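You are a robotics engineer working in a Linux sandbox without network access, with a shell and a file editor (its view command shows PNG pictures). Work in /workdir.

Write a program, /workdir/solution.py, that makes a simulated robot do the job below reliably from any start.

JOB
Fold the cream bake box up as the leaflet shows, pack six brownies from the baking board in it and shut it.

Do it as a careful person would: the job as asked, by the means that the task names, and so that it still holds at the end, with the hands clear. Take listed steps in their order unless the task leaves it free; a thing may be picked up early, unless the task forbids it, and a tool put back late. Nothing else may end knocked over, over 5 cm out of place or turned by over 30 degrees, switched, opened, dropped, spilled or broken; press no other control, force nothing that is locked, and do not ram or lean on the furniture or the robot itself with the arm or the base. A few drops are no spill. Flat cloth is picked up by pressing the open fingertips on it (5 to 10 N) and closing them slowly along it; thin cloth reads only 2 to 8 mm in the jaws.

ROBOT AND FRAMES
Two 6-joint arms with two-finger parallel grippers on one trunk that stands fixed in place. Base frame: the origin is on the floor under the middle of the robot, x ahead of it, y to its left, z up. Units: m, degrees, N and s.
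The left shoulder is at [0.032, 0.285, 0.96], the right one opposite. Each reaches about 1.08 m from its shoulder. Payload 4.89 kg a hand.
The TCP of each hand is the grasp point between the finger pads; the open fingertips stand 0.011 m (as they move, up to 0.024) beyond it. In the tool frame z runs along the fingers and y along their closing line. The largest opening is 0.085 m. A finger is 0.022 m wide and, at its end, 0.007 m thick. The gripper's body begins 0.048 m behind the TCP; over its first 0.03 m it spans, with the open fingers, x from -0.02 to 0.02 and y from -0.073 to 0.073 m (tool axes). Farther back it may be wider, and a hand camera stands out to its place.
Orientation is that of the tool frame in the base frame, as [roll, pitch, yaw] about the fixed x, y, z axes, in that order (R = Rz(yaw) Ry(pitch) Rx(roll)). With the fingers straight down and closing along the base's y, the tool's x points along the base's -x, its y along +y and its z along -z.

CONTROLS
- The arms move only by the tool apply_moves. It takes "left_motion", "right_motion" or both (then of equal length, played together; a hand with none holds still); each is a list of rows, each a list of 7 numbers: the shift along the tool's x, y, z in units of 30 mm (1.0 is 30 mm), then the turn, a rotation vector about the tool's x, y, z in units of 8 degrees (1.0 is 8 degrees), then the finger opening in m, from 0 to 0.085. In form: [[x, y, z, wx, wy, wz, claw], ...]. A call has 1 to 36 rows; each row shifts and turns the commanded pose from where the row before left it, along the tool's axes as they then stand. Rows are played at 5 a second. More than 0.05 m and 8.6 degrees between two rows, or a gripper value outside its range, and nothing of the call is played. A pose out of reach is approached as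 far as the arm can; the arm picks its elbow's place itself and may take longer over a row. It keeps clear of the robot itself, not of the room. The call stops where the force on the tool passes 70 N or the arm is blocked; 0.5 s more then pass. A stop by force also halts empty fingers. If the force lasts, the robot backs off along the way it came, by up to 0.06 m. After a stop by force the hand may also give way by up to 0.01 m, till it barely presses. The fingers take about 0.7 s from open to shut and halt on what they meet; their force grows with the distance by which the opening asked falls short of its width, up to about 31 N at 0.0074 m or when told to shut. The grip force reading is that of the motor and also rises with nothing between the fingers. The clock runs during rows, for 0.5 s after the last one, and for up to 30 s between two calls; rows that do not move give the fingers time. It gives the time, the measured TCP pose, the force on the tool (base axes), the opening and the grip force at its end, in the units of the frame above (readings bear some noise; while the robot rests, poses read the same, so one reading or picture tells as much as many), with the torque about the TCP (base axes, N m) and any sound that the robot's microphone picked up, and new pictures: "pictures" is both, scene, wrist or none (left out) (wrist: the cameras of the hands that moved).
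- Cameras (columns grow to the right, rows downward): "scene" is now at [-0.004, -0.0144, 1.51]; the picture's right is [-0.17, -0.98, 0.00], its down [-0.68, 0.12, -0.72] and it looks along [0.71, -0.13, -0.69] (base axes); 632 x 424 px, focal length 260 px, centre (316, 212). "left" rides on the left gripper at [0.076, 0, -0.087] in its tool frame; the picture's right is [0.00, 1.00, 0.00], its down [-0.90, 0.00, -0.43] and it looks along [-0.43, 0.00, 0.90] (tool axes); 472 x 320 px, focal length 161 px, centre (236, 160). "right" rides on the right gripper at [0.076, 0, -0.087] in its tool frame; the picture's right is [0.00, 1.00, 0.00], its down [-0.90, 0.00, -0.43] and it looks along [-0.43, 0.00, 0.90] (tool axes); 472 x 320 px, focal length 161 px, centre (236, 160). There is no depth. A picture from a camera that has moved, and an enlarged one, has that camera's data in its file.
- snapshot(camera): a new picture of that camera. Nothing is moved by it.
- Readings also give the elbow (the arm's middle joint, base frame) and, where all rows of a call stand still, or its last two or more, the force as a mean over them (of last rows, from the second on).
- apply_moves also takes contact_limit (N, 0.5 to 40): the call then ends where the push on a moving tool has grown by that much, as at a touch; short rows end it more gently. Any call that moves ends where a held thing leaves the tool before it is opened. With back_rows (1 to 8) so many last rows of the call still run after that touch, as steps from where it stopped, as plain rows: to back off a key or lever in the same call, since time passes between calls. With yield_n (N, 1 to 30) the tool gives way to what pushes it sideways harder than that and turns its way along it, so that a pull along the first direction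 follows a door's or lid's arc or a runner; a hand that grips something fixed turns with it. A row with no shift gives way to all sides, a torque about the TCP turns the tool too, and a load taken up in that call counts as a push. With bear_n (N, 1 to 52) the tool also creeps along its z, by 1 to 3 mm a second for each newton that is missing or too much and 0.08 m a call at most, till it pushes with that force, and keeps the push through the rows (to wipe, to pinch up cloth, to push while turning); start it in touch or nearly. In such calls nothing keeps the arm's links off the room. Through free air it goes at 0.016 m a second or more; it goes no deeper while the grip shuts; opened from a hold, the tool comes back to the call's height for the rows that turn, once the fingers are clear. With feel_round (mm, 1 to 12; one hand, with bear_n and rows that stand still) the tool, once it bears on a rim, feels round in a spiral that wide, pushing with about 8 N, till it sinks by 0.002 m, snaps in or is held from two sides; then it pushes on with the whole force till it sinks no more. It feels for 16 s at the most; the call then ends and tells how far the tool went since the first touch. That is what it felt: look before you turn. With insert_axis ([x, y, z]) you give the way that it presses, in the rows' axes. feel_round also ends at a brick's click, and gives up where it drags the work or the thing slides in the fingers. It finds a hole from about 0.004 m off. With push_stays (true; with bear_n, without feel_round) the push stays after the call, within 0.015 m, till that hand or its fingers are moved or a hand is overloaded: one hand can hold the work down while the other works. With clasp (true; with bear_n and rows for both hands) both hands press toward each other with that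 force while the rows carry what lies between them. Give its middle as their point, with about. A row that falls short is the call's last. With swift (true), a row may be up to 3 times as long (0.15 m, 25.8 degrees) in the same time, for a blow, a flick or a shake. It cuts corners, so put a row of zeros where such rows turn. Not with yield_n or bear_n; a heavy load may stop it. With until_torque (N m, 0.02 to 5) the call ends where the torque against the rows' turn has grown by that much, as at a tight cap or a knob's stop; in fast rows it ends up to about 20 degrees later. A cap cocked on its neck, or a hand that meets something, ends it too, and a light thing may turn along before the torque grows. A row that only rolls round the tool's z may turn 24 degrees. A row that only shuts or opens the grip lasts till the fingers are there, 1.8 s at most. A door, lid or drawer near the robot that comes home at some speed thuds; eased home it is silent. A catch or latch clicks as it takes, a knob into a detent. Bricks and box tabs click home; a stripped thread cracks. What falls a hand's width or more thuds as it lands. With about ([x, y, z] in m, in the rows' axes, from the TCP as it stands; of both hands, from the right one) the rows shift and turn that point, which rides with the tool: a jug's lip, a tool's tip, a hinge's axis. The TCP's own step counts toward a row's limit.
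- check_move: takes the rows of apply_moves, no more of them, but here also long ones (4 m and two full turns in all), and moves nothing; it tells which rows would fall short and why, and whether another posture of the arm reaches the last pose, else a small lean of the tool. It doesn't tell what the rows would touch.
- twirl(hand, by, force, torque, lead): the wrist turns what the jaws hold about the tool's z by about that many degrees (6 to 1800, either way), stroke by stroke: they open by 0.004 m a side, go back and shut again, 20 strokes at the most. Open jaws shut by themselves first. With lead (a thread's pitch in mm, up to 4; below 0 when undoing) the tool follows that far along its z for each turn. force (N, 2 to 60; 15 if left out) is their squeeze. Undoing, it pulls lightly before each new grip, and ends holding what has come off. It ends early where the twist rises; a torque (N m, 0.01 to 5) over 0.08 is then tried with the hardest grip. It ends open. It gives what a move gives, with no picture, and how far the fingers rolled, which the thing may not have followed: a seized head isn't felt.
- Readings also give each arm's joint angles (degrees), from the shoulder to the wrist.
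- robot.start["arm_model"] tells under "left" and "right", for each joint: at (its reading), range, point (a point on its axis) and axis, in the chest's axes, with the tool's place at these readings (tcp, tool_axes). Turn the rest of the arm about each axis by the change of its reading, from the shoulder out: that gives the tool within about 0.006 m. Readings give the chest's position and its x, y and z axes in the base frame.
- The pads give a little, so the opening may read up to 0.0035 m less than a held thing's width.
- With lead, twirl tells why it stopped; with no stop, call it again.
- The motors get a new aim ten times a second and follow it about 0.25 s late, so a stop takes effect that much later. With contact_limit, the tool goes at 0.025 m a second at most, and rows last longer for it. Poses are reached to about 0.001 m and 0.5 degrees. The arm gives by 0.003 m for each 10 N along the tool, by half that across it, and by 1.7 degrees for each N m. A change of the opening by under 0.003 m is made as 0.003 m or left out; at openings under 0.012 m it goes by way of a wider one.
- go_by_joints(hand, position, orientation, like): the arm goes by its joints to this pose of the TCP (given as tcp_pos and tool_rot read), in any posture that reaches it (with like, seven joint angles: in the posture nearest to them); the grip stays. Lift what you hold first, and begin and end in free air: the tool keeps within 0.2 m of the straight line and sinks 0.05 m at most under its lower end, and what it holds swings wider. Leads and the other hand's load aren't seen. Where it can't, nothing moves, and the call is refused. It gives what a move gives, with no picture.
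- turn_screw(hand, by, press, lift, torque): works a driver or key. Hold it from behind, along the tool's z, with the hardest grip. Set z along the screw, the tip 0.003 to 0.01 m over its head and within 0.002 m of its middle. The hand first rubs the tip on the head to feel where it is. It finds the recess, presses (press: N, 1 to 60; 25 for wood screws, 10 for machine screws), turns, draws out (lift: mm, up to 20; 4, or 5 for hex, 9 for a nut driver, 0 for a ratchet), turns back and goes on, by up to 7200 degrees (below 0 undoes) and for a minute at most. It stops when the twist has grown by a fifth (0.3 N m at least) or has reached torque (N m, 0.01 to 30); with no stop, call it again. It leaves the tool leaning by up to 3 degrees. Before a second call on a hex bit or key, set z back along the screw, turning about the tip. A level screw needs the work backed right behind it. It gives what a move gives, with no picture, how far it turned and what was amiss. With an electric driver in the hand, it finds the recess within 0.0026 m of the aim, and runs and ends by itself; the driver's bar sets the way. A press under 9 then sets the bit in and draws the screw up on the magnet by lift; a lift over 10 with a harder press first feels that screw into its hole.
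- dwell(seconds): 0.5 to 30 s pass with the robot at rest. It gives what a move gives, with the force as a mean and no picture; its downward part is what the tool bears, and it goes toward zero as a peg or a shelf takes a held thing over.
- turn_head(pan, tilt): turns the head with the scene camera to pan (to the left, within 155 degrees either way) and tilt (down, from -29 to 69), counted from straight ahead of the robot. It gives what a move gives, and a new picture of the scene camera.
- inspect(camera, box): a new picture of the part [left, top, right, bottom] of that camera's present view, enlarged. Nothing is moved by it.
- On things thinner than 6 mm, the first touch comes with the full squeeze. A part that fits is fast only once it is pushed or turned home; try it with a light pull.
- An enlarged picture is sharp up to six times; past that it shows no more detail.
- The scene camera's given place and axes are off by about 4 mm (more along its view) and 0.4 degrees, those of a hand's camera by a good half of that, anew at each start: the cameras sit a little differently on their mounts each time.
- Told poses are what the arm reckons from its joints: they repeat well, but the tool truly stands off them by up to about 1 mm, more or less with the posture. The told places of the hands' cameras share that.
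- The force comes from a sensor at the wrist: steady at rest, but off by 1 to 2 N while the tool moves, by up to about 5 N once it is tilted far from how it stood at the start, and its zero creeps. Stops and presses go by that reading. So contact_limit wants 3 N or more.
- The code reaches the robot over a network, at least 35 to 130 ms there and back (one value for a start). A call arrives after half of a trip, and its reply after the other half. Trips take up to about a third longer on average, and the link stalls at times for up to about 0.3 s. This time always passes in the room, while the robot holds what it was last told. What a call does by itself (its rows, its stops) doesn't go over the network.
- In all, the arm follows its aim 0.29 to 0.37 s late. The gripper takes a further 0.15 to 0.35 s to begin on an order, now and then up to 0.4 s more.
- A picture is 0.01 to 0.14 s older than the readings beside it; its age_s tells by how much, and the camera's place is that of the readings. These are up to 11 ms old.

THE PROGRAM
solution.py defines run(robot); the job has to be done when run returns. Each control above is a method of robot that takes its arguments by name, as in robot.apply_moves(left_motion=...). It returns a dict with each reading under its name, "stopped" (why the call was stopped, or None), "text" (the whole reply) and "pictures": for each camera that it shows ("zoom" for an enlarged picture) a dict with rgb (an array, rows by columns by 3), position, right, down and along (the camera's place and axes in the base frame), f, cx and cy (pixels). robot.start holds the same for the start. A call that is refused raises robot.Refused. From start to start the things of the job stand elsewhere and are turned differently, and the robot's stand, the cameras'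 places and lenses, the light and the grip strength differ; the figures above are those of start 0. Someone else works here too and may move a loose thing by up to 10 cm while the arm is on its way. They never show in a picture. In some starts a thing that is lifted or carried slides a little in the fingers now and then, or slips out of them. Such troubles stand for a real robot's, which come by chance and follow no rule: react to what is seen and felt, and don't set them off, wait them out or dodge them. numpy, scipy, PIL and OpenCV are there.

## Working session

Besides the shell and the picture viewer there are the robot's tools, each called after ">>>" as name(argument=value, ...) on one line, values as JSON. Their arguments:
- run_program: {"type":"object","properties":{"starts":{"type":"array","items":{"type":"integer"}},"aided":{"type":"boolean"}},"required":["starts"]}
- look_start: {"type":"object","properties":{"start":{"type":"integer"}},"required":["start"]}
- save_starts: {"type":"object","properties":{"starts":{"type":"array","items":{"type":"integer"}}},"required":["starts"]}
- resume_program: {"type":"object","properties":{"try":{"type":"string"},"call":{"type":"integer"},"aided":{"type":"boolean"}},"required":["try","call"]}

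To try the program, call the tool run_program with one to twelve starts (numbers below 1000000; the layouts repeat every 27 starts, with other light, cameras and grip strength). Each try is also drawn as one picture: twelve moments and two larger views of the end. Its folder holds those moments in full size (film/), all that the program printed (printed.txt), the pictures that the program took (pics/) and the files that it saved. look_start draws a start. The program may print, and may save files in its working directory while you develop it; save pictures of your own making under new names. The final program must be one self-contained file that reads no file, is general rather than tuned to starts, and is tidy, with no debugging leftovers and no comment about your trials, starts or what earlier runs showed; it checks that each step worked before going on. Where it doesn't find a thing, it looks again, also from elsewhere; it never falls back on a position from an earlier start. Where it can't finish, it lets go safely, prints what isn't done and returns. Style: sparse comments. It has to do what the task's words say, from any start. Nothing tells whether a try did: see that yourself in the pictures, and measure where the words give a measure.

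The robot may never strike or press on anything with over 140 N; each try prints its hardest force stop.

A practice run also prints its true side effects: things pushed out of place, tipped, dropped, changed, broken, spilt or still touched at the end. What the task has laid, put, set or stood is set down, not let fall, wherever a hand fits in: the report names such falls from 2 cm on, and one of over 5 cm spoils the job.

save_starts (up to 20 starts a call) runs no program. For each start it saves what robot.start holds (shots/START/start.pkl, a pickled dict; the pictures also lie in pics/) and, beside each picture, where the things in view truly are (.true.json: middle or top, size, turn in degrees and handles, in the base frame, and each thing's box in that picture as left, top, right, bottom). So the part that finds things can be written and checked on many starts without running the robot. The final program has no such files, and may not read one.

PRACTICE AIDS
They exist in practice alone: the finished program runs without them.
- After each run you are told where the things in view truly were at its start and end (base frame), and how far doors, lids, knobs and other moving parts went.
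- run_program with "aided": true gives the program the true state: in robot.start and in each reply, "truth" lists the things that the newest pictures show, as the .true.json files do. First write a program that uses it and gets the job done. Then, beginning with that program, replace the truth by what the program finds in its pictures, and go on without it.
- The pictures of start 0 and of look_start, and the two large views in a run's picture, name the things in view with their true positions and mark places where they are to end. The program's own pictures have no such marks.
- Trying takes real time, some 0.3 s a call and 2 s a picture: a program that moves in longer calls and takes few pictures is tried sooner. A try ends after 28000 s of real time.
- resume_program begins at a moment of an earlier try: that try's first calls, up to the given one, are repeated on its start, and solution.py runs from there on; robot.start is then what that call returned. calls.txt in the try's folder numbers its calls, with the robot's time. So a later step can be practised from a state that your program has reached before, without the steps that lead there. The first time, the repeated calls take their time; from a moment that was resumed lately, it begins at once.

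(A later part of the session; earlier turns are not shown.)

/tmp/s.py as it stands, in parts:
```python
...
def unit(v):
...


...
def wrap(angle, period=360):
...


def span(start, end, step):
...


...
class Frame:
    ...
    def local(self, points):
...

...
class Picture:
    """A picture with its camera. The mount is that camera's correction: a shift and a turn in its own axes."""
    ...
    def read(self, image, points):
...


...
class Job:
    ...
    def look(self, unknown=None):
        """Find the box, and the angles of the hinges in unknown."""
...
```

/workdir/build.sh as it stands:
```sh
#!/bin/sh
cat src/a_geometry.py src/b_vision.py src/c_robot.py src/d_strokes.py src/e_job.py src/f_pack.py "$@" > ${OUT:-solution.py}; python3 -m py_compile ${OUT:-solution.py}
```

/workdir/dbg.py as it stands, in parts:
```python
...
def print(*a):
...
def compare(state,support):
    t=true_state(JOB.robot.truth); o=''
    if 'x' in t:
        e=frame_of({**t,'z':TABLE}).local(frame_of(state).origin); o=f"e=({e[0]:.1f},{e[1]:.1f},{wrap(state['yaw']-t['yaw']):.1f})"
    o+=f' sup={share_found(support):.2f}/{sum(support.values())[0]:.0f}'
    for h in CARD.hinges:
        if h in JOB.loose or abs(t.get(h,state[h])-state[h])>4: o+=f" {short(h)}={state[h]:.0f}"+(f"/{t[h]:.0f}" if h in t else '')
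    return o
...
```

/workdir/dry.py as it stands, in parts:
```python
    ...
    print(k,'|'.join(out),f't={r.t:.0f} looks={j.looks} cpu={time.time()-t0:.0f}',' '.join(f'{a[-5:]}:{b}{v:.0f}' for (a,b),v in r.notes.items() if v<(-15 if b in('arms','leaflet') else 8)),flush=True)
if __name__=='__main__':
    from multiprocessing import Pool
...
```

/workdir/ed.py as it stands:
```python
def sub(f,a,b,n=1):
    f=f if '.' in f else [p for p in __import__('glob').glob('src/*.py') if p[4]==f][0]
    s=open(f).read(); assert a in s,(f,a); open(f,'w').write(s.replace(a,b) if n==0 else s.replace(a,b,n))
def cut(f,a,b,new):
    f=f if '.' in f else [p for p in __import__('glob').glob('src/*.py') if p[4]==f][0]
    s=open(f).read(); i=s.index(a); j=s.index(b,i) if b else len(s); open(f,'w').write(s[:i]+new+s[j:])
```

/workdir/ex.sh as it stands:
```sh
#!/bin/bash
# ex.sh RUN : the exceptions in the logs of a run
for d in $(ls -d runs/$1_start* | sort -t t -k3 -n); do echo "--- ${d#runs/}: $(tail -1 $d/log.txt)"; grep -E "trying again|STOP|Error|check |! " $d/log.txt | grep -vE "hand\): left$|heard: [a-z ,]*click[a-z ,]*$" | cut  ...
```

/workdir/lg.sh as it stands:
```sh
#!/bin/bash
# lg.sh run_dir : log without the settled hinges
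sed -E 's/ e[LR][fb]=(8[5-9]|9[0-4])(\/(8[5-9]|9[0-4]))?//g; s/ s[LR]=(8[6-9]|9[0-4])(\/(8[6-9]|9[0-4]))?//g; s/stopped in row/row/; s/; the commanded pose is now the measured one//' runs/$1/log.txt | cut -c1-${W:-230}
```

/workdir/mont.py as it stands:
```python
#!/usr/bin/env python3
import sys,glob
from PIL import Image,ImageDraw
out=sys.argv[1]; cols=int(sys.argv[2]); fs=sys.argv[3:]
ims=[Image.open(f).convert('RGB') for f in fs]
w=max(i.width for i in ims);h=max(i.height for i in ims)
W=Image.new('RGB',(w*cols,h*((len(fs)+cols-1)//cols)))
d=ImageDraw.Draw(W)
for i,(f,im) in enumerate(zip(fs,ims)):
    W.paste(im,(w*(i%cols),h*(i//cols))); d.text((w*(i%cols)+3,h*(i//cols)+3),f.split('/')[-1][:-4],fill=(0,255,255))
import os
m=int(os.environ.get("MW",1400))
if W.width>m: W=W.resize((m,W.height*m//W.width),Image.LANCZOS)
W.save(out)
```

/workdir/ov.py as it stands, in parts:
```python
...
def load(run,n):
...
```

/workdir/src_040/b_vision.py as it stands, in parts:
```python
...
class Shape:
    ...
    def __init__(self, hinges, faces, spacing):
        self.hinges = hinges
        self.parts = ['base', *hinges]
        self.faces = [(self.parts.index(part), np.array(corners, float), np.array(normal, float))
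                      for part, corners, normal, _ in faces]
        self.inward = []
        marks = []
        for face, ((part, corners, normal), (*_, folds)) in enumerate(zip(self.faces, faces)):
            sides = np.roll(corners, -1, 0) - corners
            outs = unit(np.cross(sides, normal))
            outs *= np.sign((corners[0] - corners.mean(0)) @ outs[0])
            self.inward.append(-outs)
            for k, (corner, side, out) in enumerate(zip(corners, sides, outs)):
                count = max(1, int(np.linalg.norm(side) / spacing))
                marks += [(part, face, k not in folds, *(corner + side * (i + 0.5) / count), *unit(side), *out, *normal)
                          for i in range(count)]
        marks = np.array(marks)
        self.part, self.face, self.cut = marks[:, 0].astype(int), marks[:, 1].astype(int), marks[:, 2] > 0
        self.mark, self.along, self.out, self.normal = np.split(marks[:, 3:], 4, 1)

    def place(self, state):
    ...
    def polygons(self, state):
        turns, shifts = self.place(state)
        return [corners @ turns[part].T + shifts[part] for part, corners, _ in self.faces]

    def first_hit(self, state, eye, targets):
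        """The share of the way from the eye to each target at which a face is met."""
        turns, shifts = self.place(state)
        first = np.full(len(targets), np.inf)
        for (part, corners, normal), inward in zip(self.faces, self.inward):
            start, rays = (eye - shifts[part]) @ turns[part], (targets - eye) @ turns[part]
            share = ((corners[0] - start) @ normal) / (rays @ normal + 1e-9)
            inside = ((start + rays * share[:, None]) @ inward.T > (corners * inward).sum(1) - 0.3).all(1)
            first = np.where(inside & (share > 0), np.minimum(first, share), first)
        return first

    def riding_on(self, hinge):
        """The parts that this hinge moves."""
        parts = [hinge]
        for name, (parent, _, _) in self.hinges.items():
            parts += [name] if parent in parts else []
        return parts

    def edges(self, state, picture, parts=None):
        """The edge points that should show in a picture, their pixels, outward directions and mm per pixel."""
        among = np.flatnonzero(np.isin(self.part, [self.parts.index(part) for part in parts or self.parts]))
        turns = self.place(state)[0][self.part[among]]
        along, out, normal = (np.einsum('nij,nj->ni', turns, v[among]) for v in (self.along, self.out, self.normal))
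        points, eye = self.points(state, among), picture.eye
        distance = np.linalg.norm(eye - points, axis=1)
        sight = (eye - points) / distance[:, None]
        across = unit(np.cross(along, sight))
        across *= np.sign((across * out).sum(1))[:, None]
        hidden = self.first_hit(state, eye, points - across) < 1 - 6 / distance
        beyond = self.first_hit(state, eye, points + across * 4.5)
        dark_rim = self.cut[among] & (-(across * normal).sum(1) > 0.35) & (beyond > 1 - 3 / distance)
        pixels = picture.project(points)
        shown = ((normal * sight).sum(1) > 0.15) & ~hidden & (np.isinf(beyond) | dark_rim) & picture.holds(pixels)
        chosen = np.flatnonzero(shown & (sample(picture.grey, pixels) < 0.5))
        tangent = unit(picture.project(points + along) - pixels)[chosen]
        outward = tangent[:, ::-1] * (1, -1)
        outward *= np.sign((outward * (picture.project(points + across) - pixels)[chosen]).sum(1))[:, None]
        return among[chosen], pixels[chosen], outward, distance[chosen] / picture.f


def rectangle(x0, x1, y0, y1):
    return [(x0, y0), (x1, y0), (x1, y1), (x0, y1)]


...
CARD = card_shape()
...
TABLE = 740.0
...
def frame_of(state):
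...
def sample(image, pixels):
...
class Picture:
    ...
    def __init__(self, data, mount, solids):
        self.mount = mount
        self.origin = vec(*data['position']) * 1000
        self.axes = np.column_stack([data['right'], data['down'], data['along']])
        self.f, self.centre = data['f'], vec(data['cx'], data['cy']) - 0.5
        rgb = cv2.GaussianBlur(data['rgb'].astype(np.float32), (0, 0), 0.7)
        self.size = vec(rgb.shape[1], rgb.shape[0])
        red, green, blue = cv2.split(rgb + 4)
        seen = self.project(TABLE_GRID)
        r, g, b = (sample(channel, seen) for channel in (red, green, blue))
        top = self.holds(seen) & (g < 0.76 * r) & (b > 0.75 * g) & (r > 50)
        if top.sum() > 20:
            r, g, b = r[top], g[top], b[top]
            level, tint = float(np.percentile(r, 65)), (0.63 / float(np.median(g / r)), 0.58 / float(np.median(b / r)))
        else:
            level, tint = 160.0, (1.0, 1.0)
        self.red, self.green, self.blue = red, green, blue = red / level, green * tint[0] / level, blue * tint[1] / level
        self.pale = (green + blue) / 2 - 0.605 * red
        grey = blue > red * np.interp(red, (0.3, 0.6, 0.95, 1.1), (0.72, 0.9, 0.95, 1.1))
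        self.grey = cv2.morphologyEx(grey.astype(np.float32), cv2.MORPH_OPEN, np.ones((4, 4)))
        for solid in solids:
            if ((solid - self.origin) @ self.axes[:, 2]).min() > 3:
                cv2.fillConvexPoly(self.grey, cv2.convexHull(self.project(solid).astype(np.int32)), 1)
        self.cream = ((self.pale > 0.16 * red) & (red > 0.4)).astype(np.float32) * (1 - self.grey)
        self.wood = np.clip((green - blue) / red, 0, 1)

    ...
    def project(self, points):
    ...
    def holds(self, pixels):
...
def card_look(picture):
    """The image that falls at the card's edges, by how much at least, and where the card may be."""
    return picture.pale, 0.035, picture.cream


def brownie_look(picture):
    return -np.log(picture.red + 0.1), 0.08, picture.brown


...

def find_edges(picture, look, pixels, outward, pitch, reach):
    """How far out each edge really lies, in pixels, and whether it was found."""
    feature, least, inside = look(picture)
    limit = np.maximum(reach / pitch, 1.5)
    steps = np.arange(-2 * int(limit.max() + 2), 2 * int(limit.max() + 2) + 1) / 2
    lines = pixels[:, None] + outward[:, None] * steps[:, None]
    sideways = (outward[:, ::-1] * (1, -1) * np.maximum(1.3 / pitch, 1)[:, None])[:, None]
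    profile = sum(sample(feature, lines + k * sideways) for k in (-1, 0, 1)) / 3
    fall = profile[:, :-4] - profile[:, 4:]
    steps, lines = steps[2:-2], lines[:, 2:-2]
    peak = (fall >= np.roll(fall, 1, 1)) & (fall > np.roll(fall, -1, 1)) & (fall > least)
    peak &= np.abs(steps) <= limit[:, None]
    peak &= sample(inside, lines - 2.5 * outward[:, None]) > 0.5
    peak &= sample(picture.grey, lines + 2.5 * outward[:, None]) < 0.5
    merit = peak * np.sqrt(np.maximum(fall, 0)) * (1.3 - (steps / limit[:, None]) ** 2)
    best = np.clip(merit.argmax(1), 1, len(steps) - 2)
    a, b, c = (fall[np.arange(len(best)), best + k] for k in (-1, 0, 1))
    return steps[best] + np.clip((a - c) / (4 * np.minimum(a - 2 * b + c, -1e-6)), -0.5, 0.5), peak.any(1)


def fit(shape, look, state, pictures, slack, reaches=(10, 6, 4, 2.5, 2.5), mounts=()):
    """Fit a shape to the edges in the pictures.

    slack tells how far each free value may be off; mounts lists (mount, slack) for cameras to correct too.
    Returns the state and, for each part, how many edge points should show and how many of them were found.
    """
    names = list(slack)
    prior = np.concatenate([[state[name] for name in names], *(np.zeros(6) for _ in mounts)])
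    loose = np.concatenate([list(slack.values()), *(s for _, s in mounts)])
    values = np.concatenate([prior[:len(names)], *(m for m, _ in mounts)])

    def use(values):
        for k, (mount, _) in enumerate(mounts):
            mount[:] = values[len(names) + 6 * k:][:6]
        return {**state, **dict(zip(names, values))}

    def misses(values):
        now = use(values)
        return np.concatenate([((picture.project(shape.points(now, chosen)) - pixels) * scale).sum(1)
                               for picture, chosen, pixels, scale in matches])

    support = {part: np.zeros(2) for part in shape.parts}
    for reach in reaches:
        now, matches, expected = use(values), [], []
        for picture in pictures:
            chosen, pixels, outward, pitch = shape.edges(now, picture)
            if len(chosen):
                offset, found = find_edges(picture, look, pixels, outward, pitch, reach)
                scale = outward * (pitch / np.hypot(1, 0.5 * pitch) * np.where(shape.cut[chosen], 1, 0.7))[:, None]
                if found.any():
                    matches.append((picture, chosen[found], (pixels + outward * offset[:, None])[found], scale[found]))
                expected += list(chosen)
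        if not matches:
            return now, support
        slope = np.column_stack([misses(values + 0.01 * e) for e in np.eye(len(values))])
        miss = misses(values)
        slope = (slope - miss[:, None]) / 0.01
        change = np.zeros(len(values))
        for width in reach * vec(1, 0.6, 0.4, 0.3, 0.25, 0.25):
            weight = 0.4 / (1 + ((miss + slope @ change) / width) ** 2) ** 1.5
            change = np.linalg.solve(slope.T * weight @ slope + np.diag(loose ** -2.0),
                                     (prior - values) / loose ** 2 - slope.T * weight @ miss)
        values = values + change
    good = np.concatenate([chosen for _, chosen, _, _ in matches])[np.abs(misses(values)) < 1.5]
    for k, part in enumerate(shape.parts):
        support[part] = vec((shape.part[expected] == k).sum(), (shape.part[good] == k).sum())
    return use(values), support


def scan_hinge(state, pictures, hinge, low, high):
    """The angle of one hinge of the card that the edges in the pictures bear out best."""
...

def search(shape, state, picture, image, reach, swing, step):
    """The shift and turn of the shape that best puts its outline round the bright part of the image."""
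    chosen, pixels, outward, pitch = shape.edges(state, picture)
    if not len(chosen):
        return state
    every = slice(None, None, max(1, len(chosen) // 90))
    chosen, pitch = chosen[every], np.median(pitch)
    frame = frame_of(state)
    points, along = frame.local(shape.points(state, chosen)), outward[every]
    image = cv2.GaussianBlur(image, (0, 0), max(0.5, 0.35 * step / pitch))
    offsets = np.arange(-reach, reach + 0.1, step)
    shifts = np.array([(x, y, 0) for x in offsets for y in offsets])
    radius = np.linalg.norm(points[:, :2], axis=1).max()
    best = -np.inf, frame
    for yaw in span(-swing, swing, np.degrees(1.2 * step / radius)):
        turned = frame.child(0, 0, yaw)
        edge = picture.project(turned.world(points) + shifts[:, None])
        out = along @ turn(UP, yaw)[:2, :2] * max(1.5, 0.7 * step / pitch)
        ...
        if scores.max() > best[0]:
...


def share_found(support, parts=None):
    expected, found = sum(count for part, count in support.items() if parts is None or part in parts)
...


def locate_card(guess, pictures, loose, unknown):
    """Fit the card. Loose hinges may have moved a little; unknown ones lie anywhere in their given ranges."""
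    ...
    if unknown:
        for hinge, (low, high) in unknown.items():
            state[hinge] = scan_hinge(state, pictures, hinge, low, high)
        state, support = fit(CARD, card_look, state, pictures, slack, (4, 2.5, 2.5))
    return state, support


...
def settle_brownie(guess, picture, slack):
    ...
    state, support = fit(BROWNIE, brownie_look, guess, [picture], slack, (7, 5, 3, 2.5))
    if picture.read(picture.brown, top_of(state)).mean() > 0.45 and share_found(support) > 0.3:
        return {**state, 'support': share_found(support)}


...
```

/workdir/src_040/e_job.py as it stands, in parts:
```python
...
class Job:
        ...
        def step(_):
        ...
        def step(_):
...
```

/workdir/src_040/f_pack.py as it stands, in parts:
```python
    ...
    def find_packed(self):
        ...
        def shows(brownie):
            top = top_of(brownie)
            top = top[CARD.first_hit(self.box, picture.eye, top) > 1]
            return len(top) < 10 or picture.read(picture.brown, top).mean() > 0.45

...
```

View /workdir/pics/m.png

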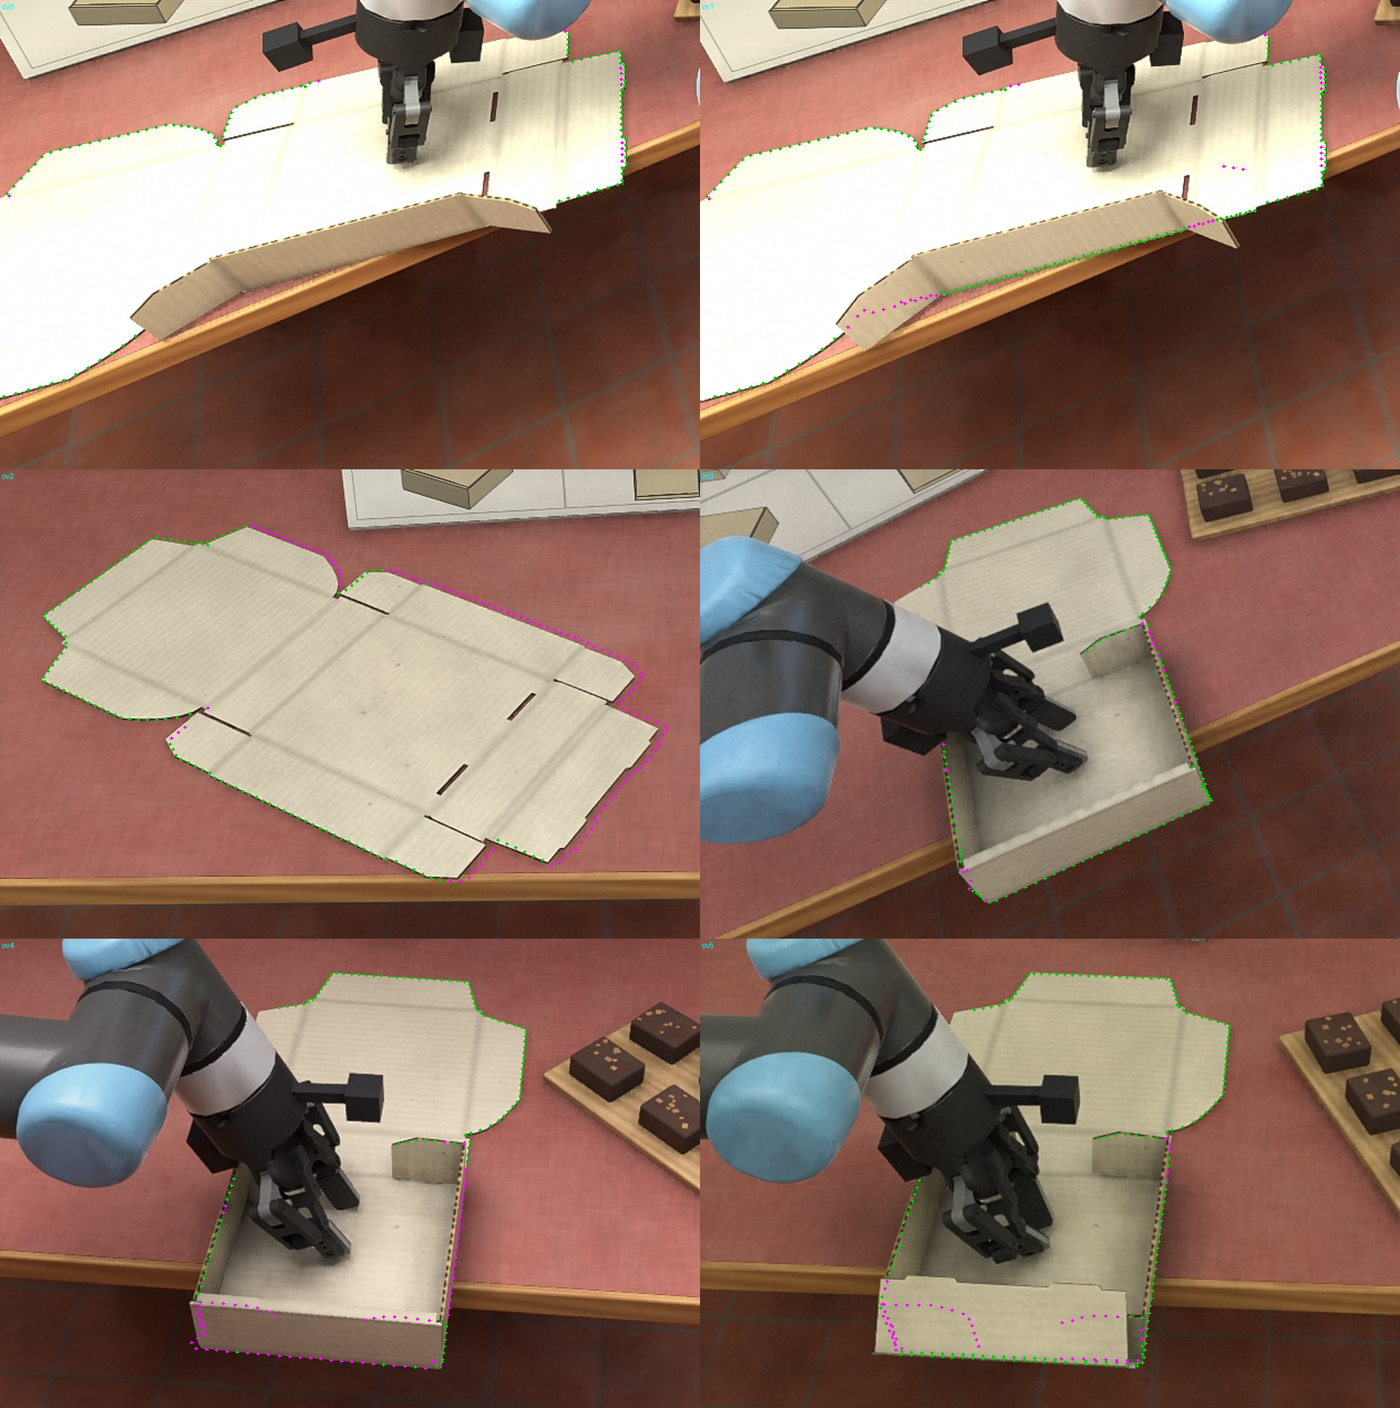

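```bash
cd /workdir
python3 - <<'EOF'
import pickle
for s in (0,3,5,12,14,17,20,22):
    D=pickle.load(open(f'runs/041_start{s}/dump.pkl','rb')); o=[]; last=None; T={}
    for d in D:
        T.update(d['truth'])
        if d['unknown'] and d['n']!=last and any(k in('front',) or k[0] in('side','ear') for k in d['unknown']):
            last=d['n']; k=list(d['unknown'])[0]
            g=lambda h:'%.0f'%T.get(h,-1)
            o.append((k[0][0] if k!='front' else 'F')+g(('side',-1))+'/'+g(('side',1))+(f"({g('front')},{g('top')},{g('inner')})" if k=='front' else ''))
    print(s,' '.join(o))
EOF
```

```text
0 s88/0 s87/90 e81/90 e76/90 e76/88 e76/88 F76/88(38,-0,-0) F76/88(37,-0,-0) F89/90(51,-0,-0) F89/90(90,80,100)
3 s88/0 s88/88 e82/88 e79/88 e79/83 e79/78 F79/78(38,0,-0) F79/78(37,0,-0) F89/89(51,0,-0) F89/89(90,70,108)
5 s86/0 s86/88 e83/88 e80/88 e80/84 e80/80 F80/80(37,-0,-0) F80/80(35,-0,-0) F86/89(51,-0,-0) F89/89(90,79,100) F89/89(90,80,99) F89/89(90,81,98)
12 s88/0 s86/90 e82/90 e77/90 e77/84 e77/79 F77/79(39,0,-0) F77/79(39,0,-0) F89/90(51,0,-0) F89/90(89,72,101) F89/90(90,78,101)
14 s89/0 s89/87 e84/87 e79/87 e75/87 e75/84 e75/81 F75/81(40,-0,-0) F75/81(40,-0,-0) F75/81(40,-0,-0) F75/81(40,-0,-0) F75/81(40,50,2) F75/81(40,50,2) F75/81(40,50,2) F75/81(40,50,2) F75/81(40,50,2) F75/81(40,50,2) F89/89(90,74,104) F89/89(90,74,104) F89/89(90,74,104) F89/89(90,75,104) F89/89(90,75,104) F89/89(90,75,104) F89/89(90,75,104) F89/89(90,75,104)
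17 s88/0 s87/88 e83/88 e77/88 e77/87 e77/86 F77/86(33,0,-0) F77/86(37,0,-0) F85/86(51,0,-0) F88/88(52,0,-0) F89/89(52,0,-0) F89/89(52,0,-0) F89/89(52,0,-0) F89/89(52,0,74)
20 s86/0 s94/0 s86/89 e83/89 e80/89 e80/83 e80/77 F80/77(37,-0,-0) F80/77(38,-0,-0) F91/90(51,-0,-0) F91/89(51,-0,44) F91/89(89,71,103) F91/89(90,77,102)
22 s87/0 s86/89 e80/89 e76/89 e76/86 e76/82 F76/82(37,0,-0) F76/82(36,0,-0) F88/90(51,0,-0) F88/90(18,0,-0) F90/90(90,78,101)
```

```bash
cd /workdir && W=130 bash lg.sh 041_start3 | sed -n '/== 4/,$p' | tail -n +5 | head -8; echo S14; W=130 bash lg.sh 041_start14 | sed -n '/== 8/,$p' | tail -n +5| head -7; echo S22; W=130 bash lg.sh 041_start22 | sed -n '/== 8/,$p' | grep -v here | tail -9; echo S0;  W=130 bash lg.sh 041_start0 | tail -3; grep "out=" runs/041_start{0,12,14,22}/log.txt | grep "out=0" | cut -c6-220;  grep -B2 -A2 '#345' runs/041_start22/log.txt | cut -c1-140
```

```text
  #158 t=391 here e=(-0.0,0.7,0.3) sup=1.00/231 d=0.1
  #162 t=401 find_box  sup=0.96/263
  #165 t=406 here e=(0.1,0.6,0.3) sup=0.98/246 d=0.1
  #169 t=416 find_box  sup=0.96/262
  #172 t=422 here e=(0.2,0.6,0.3) sup=0.97/241 d=0.2
  #176 t=433 find_box  sup=0.96/256
  #179 t=439 here e=(0.2,0.6,0.3) sup=0.98/241 d=0.1
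  #183 t=450 find_box  sup=0.96/256
S14
  #465 t=958 find_box e=(1.5,-0.4,-0.2) sup=0.59/262 back=36/38 lid=2 flap=90 wL=42 wR=41
  #465 t=958 find_box e=(1.2,0.0,-0.1) sup=0.59/262 back=38/38 lid=-0 flap=90 wL=42 wR=40
   #466 ! row 2 (right hand): left
  #473 t=978 here e=(0.9,0.1,-0.2) sup=0.37/175 d=0.5
tucking the wings in: the box has been moved; trying again
  #477 t=987 find_box e=(1.6,-0.5,-0.3) sup=0.57/321 back=37/38 lid=1/-0 flap=90/90 wL=42/42 wR=41/40
  #482 t=1000 here e=(1.5,0.2,-0.1) sup=0.39/171 d=0.9
S22
  #405 t=877 find_box  sup=0.83/163 back=90 lid=86 flap=92 wL=88 wR=88
  #417 t=907 find_box  sup=0.84/177 back=87 lid=88 flap=93 wL=88 wR=88
  #417 t=907 find_box  sup=0.84/201 back=88 lid=88 flap=93 wL=88 wR=88
  #429 t=937 find_box  sup=0.86/202 back=88 lid=88 flap=93 wL=88 wR=88
  #429 t=937 find_box  sup=0.85/182 back=88 lid=88 flap=93 wL=88 wR=88
  #441 t=967 find_box  sup=0.86/202 back=88 lid=88 flap=94 wL=88 wR=88
  #441 t=967 find_box  sup=0.86/199 back=89 lid=87 flap=94 wL=88 wR=88
STOP shut Trouble('shutting the lid did not work')
== end #441 t=967 real=1466
S0
  #387 t=836 find_box  sup=0.86/161 back=90 lid=86 flap=90 wL=88 wR=88 eRb=84
  #387 t=836 find_box  sup=0.86/158 back=91 lid=86 flap=90 wL=88 wR=88
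== end #387 t=836 real=1239
041_start0/log.txt:  #350 t=731 out=0 in (32,-52)0 (-32,-52)0 (32,-0)0 (-32,-1)0 (32,51)0 (-32,51)0 true (36,-50) (-32,-50) (35,-0) (-32,3) (36,55) (-32,55)
041_start12/log.txt:  #352 t=759 out=0 in (-33,-53)0 (33,-53)0 (33,-0)0 (-32,-1)0 (32,52)0 (-33,52)0 true (-35,-51) (32,-52) (35,0) (-32,0) (37,52) (-30,53)
041_start14/log.txt:  #451 t=921 out=0 in (33,-53)0 (-32,-53)0 (33,-1)0 (-32,-1)0 (32,51)0 (-32,51)0 true (35,-51) (-32,-50) (35,-0) (-33,1) (36,55) (-32,52)
041_start22/log.txt:  #368 t=772 out=0 in (32,-52)0 (-32,-53)0 (32,-0)0 (-32,-0)0 (32,51)0 (-32,52)0 true (35,-49) (-32,-49) (34,3) (-33,3) (35,50) (-33,55)
  #342 pack_one d=(-6.6,-3.2,0) sup=0.47 err=(-3.3,-3.0,z8,0)
  #343 t=734 here e=(1.6,-0.5,0.1) sup=0.99/161 d=0.5
   #345 ! stopped in row 7 (right hand): the force on the tool changed by as much as was asked; the commanded pose now lies on the row's lin
  #350 t=745 out=1 in (32,-52)0 (-32,-53)0 (32,-0)0 (-32,-0)0 (32,51)0 true (35,-49) (-32,-49) (34,3) (-33,3) (32,50)
  #355 hover_over d=(1.6,-1.7,0) sup=0.78 err=(2.9,0.3,z0,1)
```

```bash
cd /workdir && python3 ov.py 041_start3:183 041_start14:473 041_start22:441 041_start12:394 && python3 -c "
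from PIL import Image
im=Image.open('pics/m.png'); im.resize((im.width*4//5,im.height*4//5)).save('pics/m.png')"; grep -n "click" runs/041_start*/log.txt | cut -c6-80
```

```text
041_start0/log.txt:56:   #152 ! heard: click, click
041_start12/log.txt:61:   #163 ! heard: click, click
041_start14/log.txt:92:   #233 ! heard: click, click
041_start22/log.txt:64:   #168 ! heard: click, click
041_start5/log.txt:71:   #209 ! heard: click, click
```

View /workdir/pics/m.png

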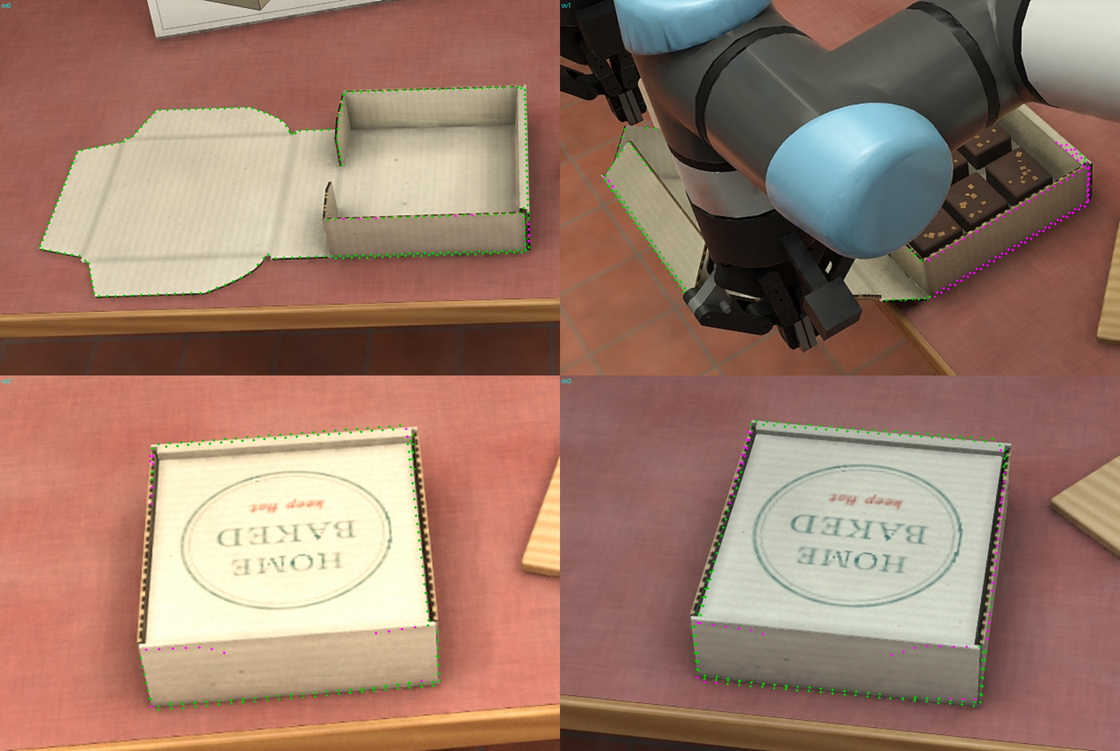

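```bash
cd /workdir
cat > mkds.py <<'EOF'
# mkds.py RUN... : looks of these runs -> ds/<run>.pkl (list of dict with picture file)
import sys,pickle,glob,os
os.makedirs('ds',exist_ok=True)
for run in [d[5:] for r in sys.argv[1:] for d in glob.glob(f'runs/{r}*')]:
    if not os.path.exists(f'runs/{run}/dump.pkl'): continue
    D=pickle.load(open(f'runs/{run}/dump.pkl','rb'))
    calls=[(int(l.split()[0]),l.split()[-1]) for l in open(f'runs/{run}/calls.txt') if 'inspect' in l or 'snapshot' in l]
    files=sorted([p for p in glob.glob(f'runs/{run}/pics/*.png') if '/000_' not in p],key=lambda p:int(os.path.basename(p).split('_')[0]))
    F=dict(zip([c[0] for c in calls][::-1],files[::-1])); out={}
    for d in D:
        if d['n'] in F and 'zoom' in F[d['n']]:
            if d['n'] in out: out[d['n']]['guesses'].append(d['guess']); out[d['n']]['states'].append(d['state'])
            else: out[d['n']]={**d,'file':F[d['n']],'run':run,'guesses':[d['guess']],'states':[d['state']]}
    pickle.dump(list(out.values()),open(f'ds/{run}.pkl','wb')); print(run,len(out),end='; ')
EOF
python3 mkds.py 037 038 039 040 041
cat > dsl.py <<'EOF'
import sys,os,pickle,json,glob,time
os.system(f'OUT=/tmp/s{os.getpid()}.py sh build.sh'); exec(open(f'/tmp/s{os.getpid()}.py').read()); os.remove(f'/tmp/s{os.getpid()}.py')
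np.set_printoptions(suppress=True,precision=2,linewidth=200,legacy='1.25')
def looks(pat='*'): return [d for f in sorted(glob.glob(f'ds/{pat}.pkl')) for d in pickle.load(open(f,'rb'))]
def pic(d,file=None,cam='scene'):
    file=file or d['file']; data=json.load(open(file[:-4]+'.json')); data['rgb']=cv2.imread(file)[:,:,::-1]
    p=Picture(data,d['mounts'][cam],d['solids']); p.rgb=data['rgb']; return p
def short(h): return h if isinstance(h,str) else h[0][0]+'LR'[h[1]>0]+('' if len(h)<3 else 'fb'[h[2]>0])
EOF
cat > /tmp/c.py <<'EOF'
exec(open('dsl.py').read())
L=looks(); pick=[('041_start1',113),('041_start14',473),('041_start20',161),('041_start22',441),('037_start2',444),('041_start17',133),('041_start12',163+4),('041_start0',300)]
rows=[]
for run,n in pick:
    d=min((d for d in L if d['run']==run),key=lambda d:abs(d['n']-n)); p=pic(d)
    a=np.clip(p.pale/p.red/0.3*200+40,0,255).astype(np.uint8); a=cv2.applyColorMap(a,cv2.COLORMAP_TURBO); a[p.grey>.5]//=3
    rows.append(np.hstack([cv2.resize(p.rgb[:,:,::-1],(330,230)),cv2.resize(a,(330,230))]))
bar=cv2.applyColorMap(np.tile(np.clip(np.linspace(-.06,.34,1320)/.3*200+40,0,255).astype(np.uint8),(16,1)),cv2.COLORMAP_TURBO)
for v in(0,.05,.1,.15,.2,.3): cv2.putText(bar,str(v),(int((v+.06)/.4*1320),13),0,.5,(0,0,0),1)
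cv2.imwrite('pics/m.png',np.vstack([np.hstack([np.vstack(rows[:4]),np.vstack(rows[4:])]),bar]))
EOF
python3 /tmp/c.py
```

```text
037_start2 17; 038_start2 13; 039_start2 11; 040_start2 7; 041_start20 29; 041_start5 39; 041_start1 27; 041_start14 89; 041_start22 64; 041_start3 34; 041_start17 28; 041_start12 58; 041_start0 55; 041_start8 10; 
```

View /workdir/pics/m.png

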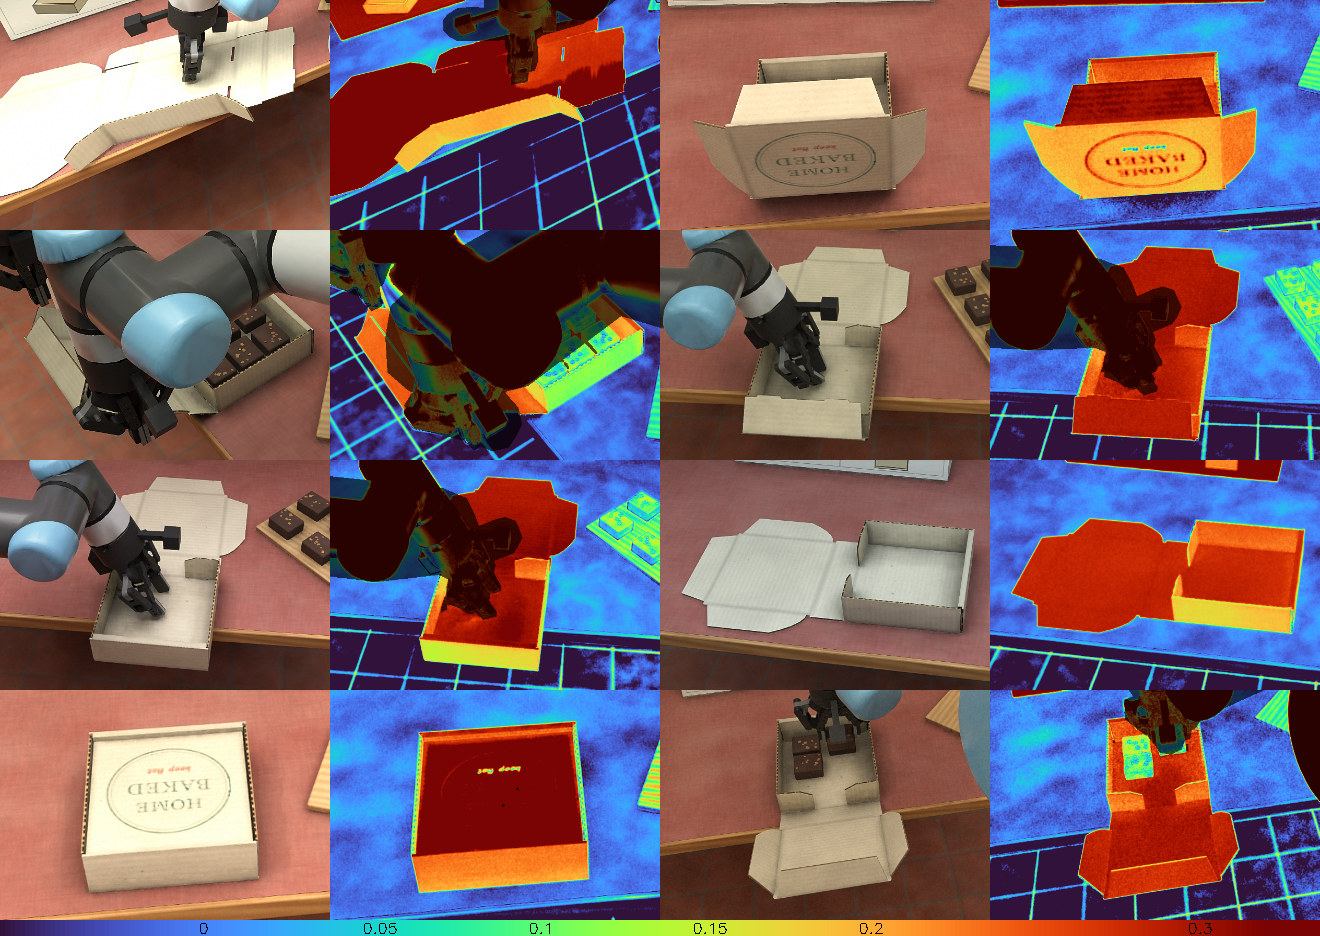

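```bash
cd /workdir && cat > /tmp/e.py <<'EOF'
from ed import *
cut('b','''        self.faces = [(self.parts.index(part)''','''        marks = np.array(marks)''','''        self.faces = [(self.parts.index(part), np.array(corners, float)) for part, corners, _, _ in faces]
        planes, marks = [], []
        for (part, corners), (*_, normal, folds) in zip(self.faces, faces):
            sides = np.roll(corners, -1, 0) - corners
            outs = unit(np.cross(sides, normal))
            outs *= np.sign((corners[0] - corners.mean(0)) @ outs[0])
            bounds = np.column_stack([outs, (corners * outs).sum(1) + 0.3])
            planes.append([(*normal, corners[0] @ normal), *np.resize(bounds, (8, 4))])
            for k, (corner, side, out) in enumerate(zip(corners, sides, outs)):
                count = max(1, int(np.linalg.norm(side) / spacing))
                marks += [(part, k not in folds, *(corner + side * (i + 0.5) / count), *unit(side), *out, *normal)
                          for i in range(count)]
        self.planes, self.owner = np.array(planes), [part for part, _ in self.faces]
''')
sub('b','''        self.part, self.face, self.cut = marks[:, 0].astype(int), marks[:, 1].astype(int), marks[:, 2] > 0
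        self.mark, self.along, self.out, self.normal = np.split(marks[:, 3:], 4, 1)''','''        self.part, self.cut = marks[:, 0].astype(int), marks[:, 1] > 0
        self.mark, self.along, self.out, self.normal = np.split(marks[:, 2:], 4, 1)''')
sub('b','for part, corners, _ in self.faces]','for part, corners in self.faces]')
cut('b','    def first_hit','    def riding_on','''    def first_hit(self, state, eye, targets):
        """The share of the way from the eye to each target at which a face is met, and that face's normal."""
        turns, shifts = (values[self.owner] for values in self.place(state))
        normals = self.planes[..., :3] @ turns.transpose(0, 2, 1)
        heights = self.planes[..., 3] + (normals @ (shifts - eye)[..., None])[..., 0]
        front = heights[:, 0] < 0
        normals, heights = normals[front], heights[front, :, None]
        rates = normals @ (targets - eye).T
        share = heights[:, 0] / np.minimum(rates[:, 0], -1e-9)
        share[(rates[:, 1:] * share[:, None] > heights[:, 1:]).any(1)] = np.inf
        return share.min(0), normals[share.argmin(0), 0]

''')
cut('b','    def edges(self','def rectangle','''    def edges(self, state, picture, parts=None):
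        """The edge points that should show in a picture: their numbers, then for each its pixel, its outward
        direction, the mm per pixel there, and whether it lies before more of the shape."""
        among = np.flatnonzero(np.isin(self.part, [self.parts.index(part) for part in parts or self.parts]))
        turns = self.place(state)[0][self.part[among]]
        along, out, normal = (np.einsum('nij,nj->ni', turns, v[among]) for v in (self.along, self.out, self.normal))
        points, eye = self.points(state, among), picture.eye
        pixels, sight = picture.project(points), unit(eye - points)
        facing = ((normal * sight).sum(1) > 0.15) & picture.holds(pixels) & (sample(picture.grey, pixels) < 0.5)
        among, points, pixels, sight, along, out, normal = (v[facing] for v in (among, points, pixels, sight, along, out, normal))
        distance = np.linalg.norm(eye - points, axis=1)
        across = unit(np.cross(along, sight))
        across *= np.sign((across * out).sum(1))[:, None]
        hidden = self.first_hit(state, eye, points - across)[0] < 1 - 6 / distance
        beyond, behind = self.first_hit(state, eye, points + across * 4.5)
        inner = np.isfinite(beyond)
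        contrast = (np.abs((behind * normal).sum(1)) < 0.9) | self.cut[among] & ((across * normal).sum(1) < -0.35)
        shown = ~hidden & (~inner | contrast & (beyond > 1 - 5 / distance) & bool(self.hinges))
        outward = unit(picture.project(points + along) - pixels)[:, ::-1] * (1, -1)
        outward *= np.sign((outward * (picture.project(points + across) - pixels)).sum(1))[:, None]
        return [values[shown] for values in (among, pixels, outward, distance / picture.f, inner)]


''')
sub('b','''        self.wood = np.clip''','''        self.card = ((self.pale > 0.08 * red) & (red > 0.22)).astype(np.float32) * (1 - self.grey)
        self.shade = np.log(green + 0.1)
        self.wood = np.clip''')
sub('b','return picture.pale, 0.035, picture.cream','return picture.pale, 0.025, picture.card')
sub('b','return -np.log(picture.red + 0.1), 0.08','return -np.log(picture.red + 0.1), 0.08')
sub('b','def find_edges(picture, look, pixels, outward, pitch, reach):','def find_edges(picture, look, reach, pixels, outward, pitch, inner):')
sub('b','''    profile = sum(sample(feature, lines + k * sideways) for k in (-1, 0, 1)) / 3
    fall = profile[:, :-4] - profile[:, 4:]
''','''    profiles = (sum(sample(image, lines + k * sideways) for k in (-1, 0, 1)) / 3 for image in (feature, picture.shade))
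    fall, dimming = (profile[:, :-4] - profile[:, 4:] for profile in profiles)
    fall[inner] = np.abs(dimming[inner]) * least / 0.05
''')
sub('b','''            chosen, pixels, outward, pitch = shape.edges(now, picture)
            if len(chosen):
                offset, found = find_edges(picture, look, pixels, outward, pitch, reach)
                scale = outward * (pitch / np.hypot(1, 0.5 * pitch) * np.where(shape.cut[chosen], 1, 0.7))[:, None]
''','''            chosen, pixels, outward, pitch, inner = shape.edges(now, picture)
            if len(chosen):
                offset, found = find_edges(picture, look, reach, pixels, outward, pitch, inner)
                found &= ~inner | (reach < 5)
                trust = np.where(inner, 0.5, np.where(shape.cut[chosen], 1, 0.7))
                scale = outward * (pitch / np.hypot(1, 0.5 * pitch) * trust)[:, None]
''')
sub('b','''                expected += list(chosen)
        if not matches:
            return now, support''','''                expected += np.where(inner, found, 1).sum()
        if not matches:
            return now, 0''')
sub('b','now, matches, expected = use(values), [], []','now, matches, expected = use(values), [], 0')
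sub('b','''    support = {part: np.zeros(2) for part in shape.parts}
''','')
cut('b','    good = np.concatenate([chosen for','def search','''    return use(values), (np.abs(misses(values)) < 1.5).sum() / max(expected, 8)


def merit(state, pictures, parts=None, reach=3):
    """How well the pictures bear the card out: by the edges of these parts, and by what it covers."""
    total, polygons = 0, CARD.polygons(state)
    for picture in pictures:
        _, *edges = CARD.edges(state, picture, parts)
        *_, pitch, inner = edges
        if len(pitch):
            offset, found = find_edges(picture, card_look, reach, *edges)
            total += ((found * (1 - (offset * pitch / (1.5 * reach)) ** 2) - 0.35) * np.where(inner, 0.6, 1)).sum()
        cover = np.zeros(picture.card.shape, np.uint8)
        for outline in np.split(picture.project(np.vstack(polygons)), np.cumsum([len(corners) for corners in polygons[:-1]])):
            cv2.fillConvexPoly(cover, (outline * 8).astype(np.int32), 1, shift=3)
        area = (np.linalg.norm(picture.eye - frame_of(state).origin) / picture.f) ** 2
        total += (2 * picture.card + picture.grey - 1)[cover > 0].sum() * area / 100
    return total


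def scan(state, hinge, low, high, step):
    """The states in which the hinge takes what rides on it through its range, by so many mm a step."""
    moved = np.linalg.norm(CARD.points({**state, hinge: state[hinge] + 1}) - CARD.points(state), axis=1).max()
    return [state, *({**state, hinge: angle} for angle in (low, *span(low, high, step / moved)))]


def scan_hinges(state, pictures, unknown):
    """The angles of the unknown hinges that the pictures bear out best."""
    def best(states, hinge, reach):
        return max(states, key=lambda other: merit(other, pictures, CARD.riding_on(hinge), reach)
                   - sum(abs(other[name] - state[name]) for name in unknown) / 30)

    first, *others = unknown
    if others and others[0] in CARD.riding_on(first):
        starts = [state, *({**state, first: angle} for angle in span(*unknown[first], 10))]
        state = best([other for start in starts for other in scan(start, others[0], *unknown[others[0]], 11)], first, 6)
    for hinge in [*unknown, *others[:1]]:
        state = best(scan(state, hinge, *unknown[hinge], 3.5), hinge, 3)
    return state


''')
sub('b','''    Returns the state and, for each part, how many edge points should show and how many of them were found.''','''    Returns the state and the share of its edges that were found.''')
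sub('b','''    chosen, pixels, outward, pitch = shape.edges(state, picture)
    if not len(chosen):
        return state
    every = slice(None, None, max(1, len(chosen) // 90))
''','''    chosen, _, outward, pitch, inner = shape.edges(state, picture)
    if inner.all():
        return state
    every = np.flatnonzero(~inner)[::max(1, (~inner).sum() // 90)]
''')
cut('b','def share_found','def locate_card','')
sub('b','''        for hinge, (low, high) in unknown.items():
            state[hinge] = scan_hinge(state, pictures, hinge, low, high)
        state, support = fit(CARD, card_look, state, pictures, slack, (4, 2.5, 2.5))''','''        state, support = fit(CARD, card_look, scan_hinges(state, pictures, unknown), pictures, slack, (4, 2.5, 2.5))''')
import re
for f in ('src/b_vision.py','src/e_job.py','dbg.py'):
    t=open(f).read(); t=t.replace('share_found(support)','support'); open(f,'w').write(t)
sub('f','CARD.first_hit(self.box, picture.eye, top) > 1','CARD.first_hit(self.box, picture.eye, top)[0] > 1')
sub('dbg.py',"/{sum(support.values())[0]:.0f}","")
EOF
python3 /tmp/e.py; cat > ev.py <<'EOF'
# ev.py PATTERN [all] : rerun the looks, print the hinge errors against the truth
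exec(open('dsl.py').read())
from multiprocessing import Pool
def fix(u):
    u=dict(u)
    if 'inner' in u: u={'front':u['front'],'inner':(0,130),'top':u['top']}
    if 'lid' in u and u['lid'][1]>70: u={'back':(10,95),'lid':(-10,95),('wing',1):(0,95),('wing',-1):(0,95)}
    return u
def one(d):
    p=pic(d); t0=time.time(); u=fix(d['unknown']); T=d['truth']
    R=[locate_card(g,[p],d['loose'],u) for g in d['guesses']]
    s,sup=max(R,key=lambda r:merit(r[0],[p])); bad=[]
    if 'x' in T:
        e=frame_of({**T,'z':TABLE}).local(frame_of(s).origin)
        if np.hypot(*e[:2])>4 or abs(wrap(s['yaw']-T['yaw']))>1.2: bad.append(f"e=({e[0]:.1f},{e[1]:.1f},{wrap(s['yaw']-T['yaw']):.1f})")
    for h in u:
        if h in T and abs(T[h]-s[h])>(5 if h[0]!='ear' and h not in('top','inner') else 12): bad.append(f'{short(h)}={s[h]:.0f}/{T[h]:.0f}')
    if sup<.6: bad.append('low')
    show=' '.join(f'{short(h)}={s[h]:.0f}'+(f'/{T[h]:.0f}' if h in T else '') for h in u)
    return d['run'][1:].replace('_start',':'),d['n'],round(sup,2),bad,show,time.time()-t0,s
if __name__=='__main__':
    L=[d for d in looks(sys.argv[1]) if (d['unknown'] or 'poses' in sys.argv) and d['mounts']['scene'].any()]
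    with Pool(2) as P: R=P.map(one,L,2)
    for r in R:
        if r[3] or 'all' in sys.argv: print(r[0],r[1],r[2],' '.join(r[3]),'|',r[4])
    print(len(R),'looks; bad',sum(bool(r[3]) for r in R),'max t %.1f'%max(r[5] for r in R),'support pct',np.percentile([r[2] for r in R],(1,10,50)))
    pickle.dump({(r[0],r[1]):r[6] for r in R},open('/tmp/ev.pkl','wb'))
EOF
export OMP_NUM_THREADS=1; time python3 ev.py '041*' 2>&1 | cut -c1-150 | tail -50
```

```text
41:0 140 0.93 front=54/90 inner=12/100 top=20/80 | front=54/90 inner=12/100 top=20/80
41:12 137 0.91 top=95/72 | front=89/89 inner=96/101 top=95/72
41:12 143 0.91 inner=116/101 | front=89/90 inner=116/101 top=77/78
41:14 50 0.93 eLf=-2/-29 | sL=91/89 eLb=-30 eLf=-2/-29
41:14 144 0.72 e=(-35.3,1.6,0.1) | front=36/40 top=59
41:14 145 0.7 e=(-35.5,1.7,-0.0) | front=35/40 top=60
41:14 147 0.7 e=(-35.2,1.5,0.2) | front=36/40 top=59/50
41:14 148 0.27 e=(-64.6,-38.8,88.1) front=26/40 top=0/50 low | front=26/40 top=0/50
41:14 194 0.96 inner=54/104 top=44/74 | front=90/90 inner=54/104 top=44/74
41:14 197 0.96 inner=46/104 top=45/74 | front=90/90 inner=46/104 top=45/74
41:14 198 0.43 e=(-35.4,26.5,-10.4) front=35/90 inner=-2/104 top=90/74 low | front=35/90 inner=-2/104 top=90/74
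41:14 201 0.57 e=(0.6,41.2,0.1) front=40/90 inner=61/104 top=53/75 low | front=40/90 inner=61/104 top=53/75
41:14 206 0.98 inner=50/104 top=45/75 | front=90/90 inner=50/104 top=45/75
41:14 207 0.88 top=94/75 | front=88/90 inner=95/104 top=94/75
41:14 213 0.87 front=98/90 | front=98/90 inner=112/104 top=79/75
41:14 477 0.87 wL=54/42 | back=37/38 lid=1/-0 wR=41/40 wL=54/42
41:14 486 0.87 wL=63/42 | back=37/38 lid=1/-0 wR=42/40 wL=63/42
41:14 495 0.85 wL=59/42 | back=36/38 lid=2/-0 wR=42/40 wL=59/42
41:14 504 0.87 wL=54/42 | back=36/38 lid=2/-0 wR=42/40 wL=54/42
41:20 155 0.92 inner=73/44 | front=54 inner=73/44 top=21
41:20 161 0.91 top=91/71 | front=87/89 inner=100/103 top=91/71
41:20 167 0.9 front=84/90 inner=72/102 top=-1/77 | front=84/90 inner=72/102 top=-1/77
41:5 206 0.89 inner=112/100 | front=89/90 inner=112/100 top=81/79
41:5 212 0.88 inner=30/99 top=34/80 | front=89/90 inner=30/99 top=34/80
41:5 218 0.88 inner=30/98 top=34/81 | front=89/90 inner=30/98 top=34/81
141 looks; bad 25 max t 6.6 support pct [0.49 0.86 0.91]
real	1m58.070s
user	3m50.273s
sys	0m0.943s
```

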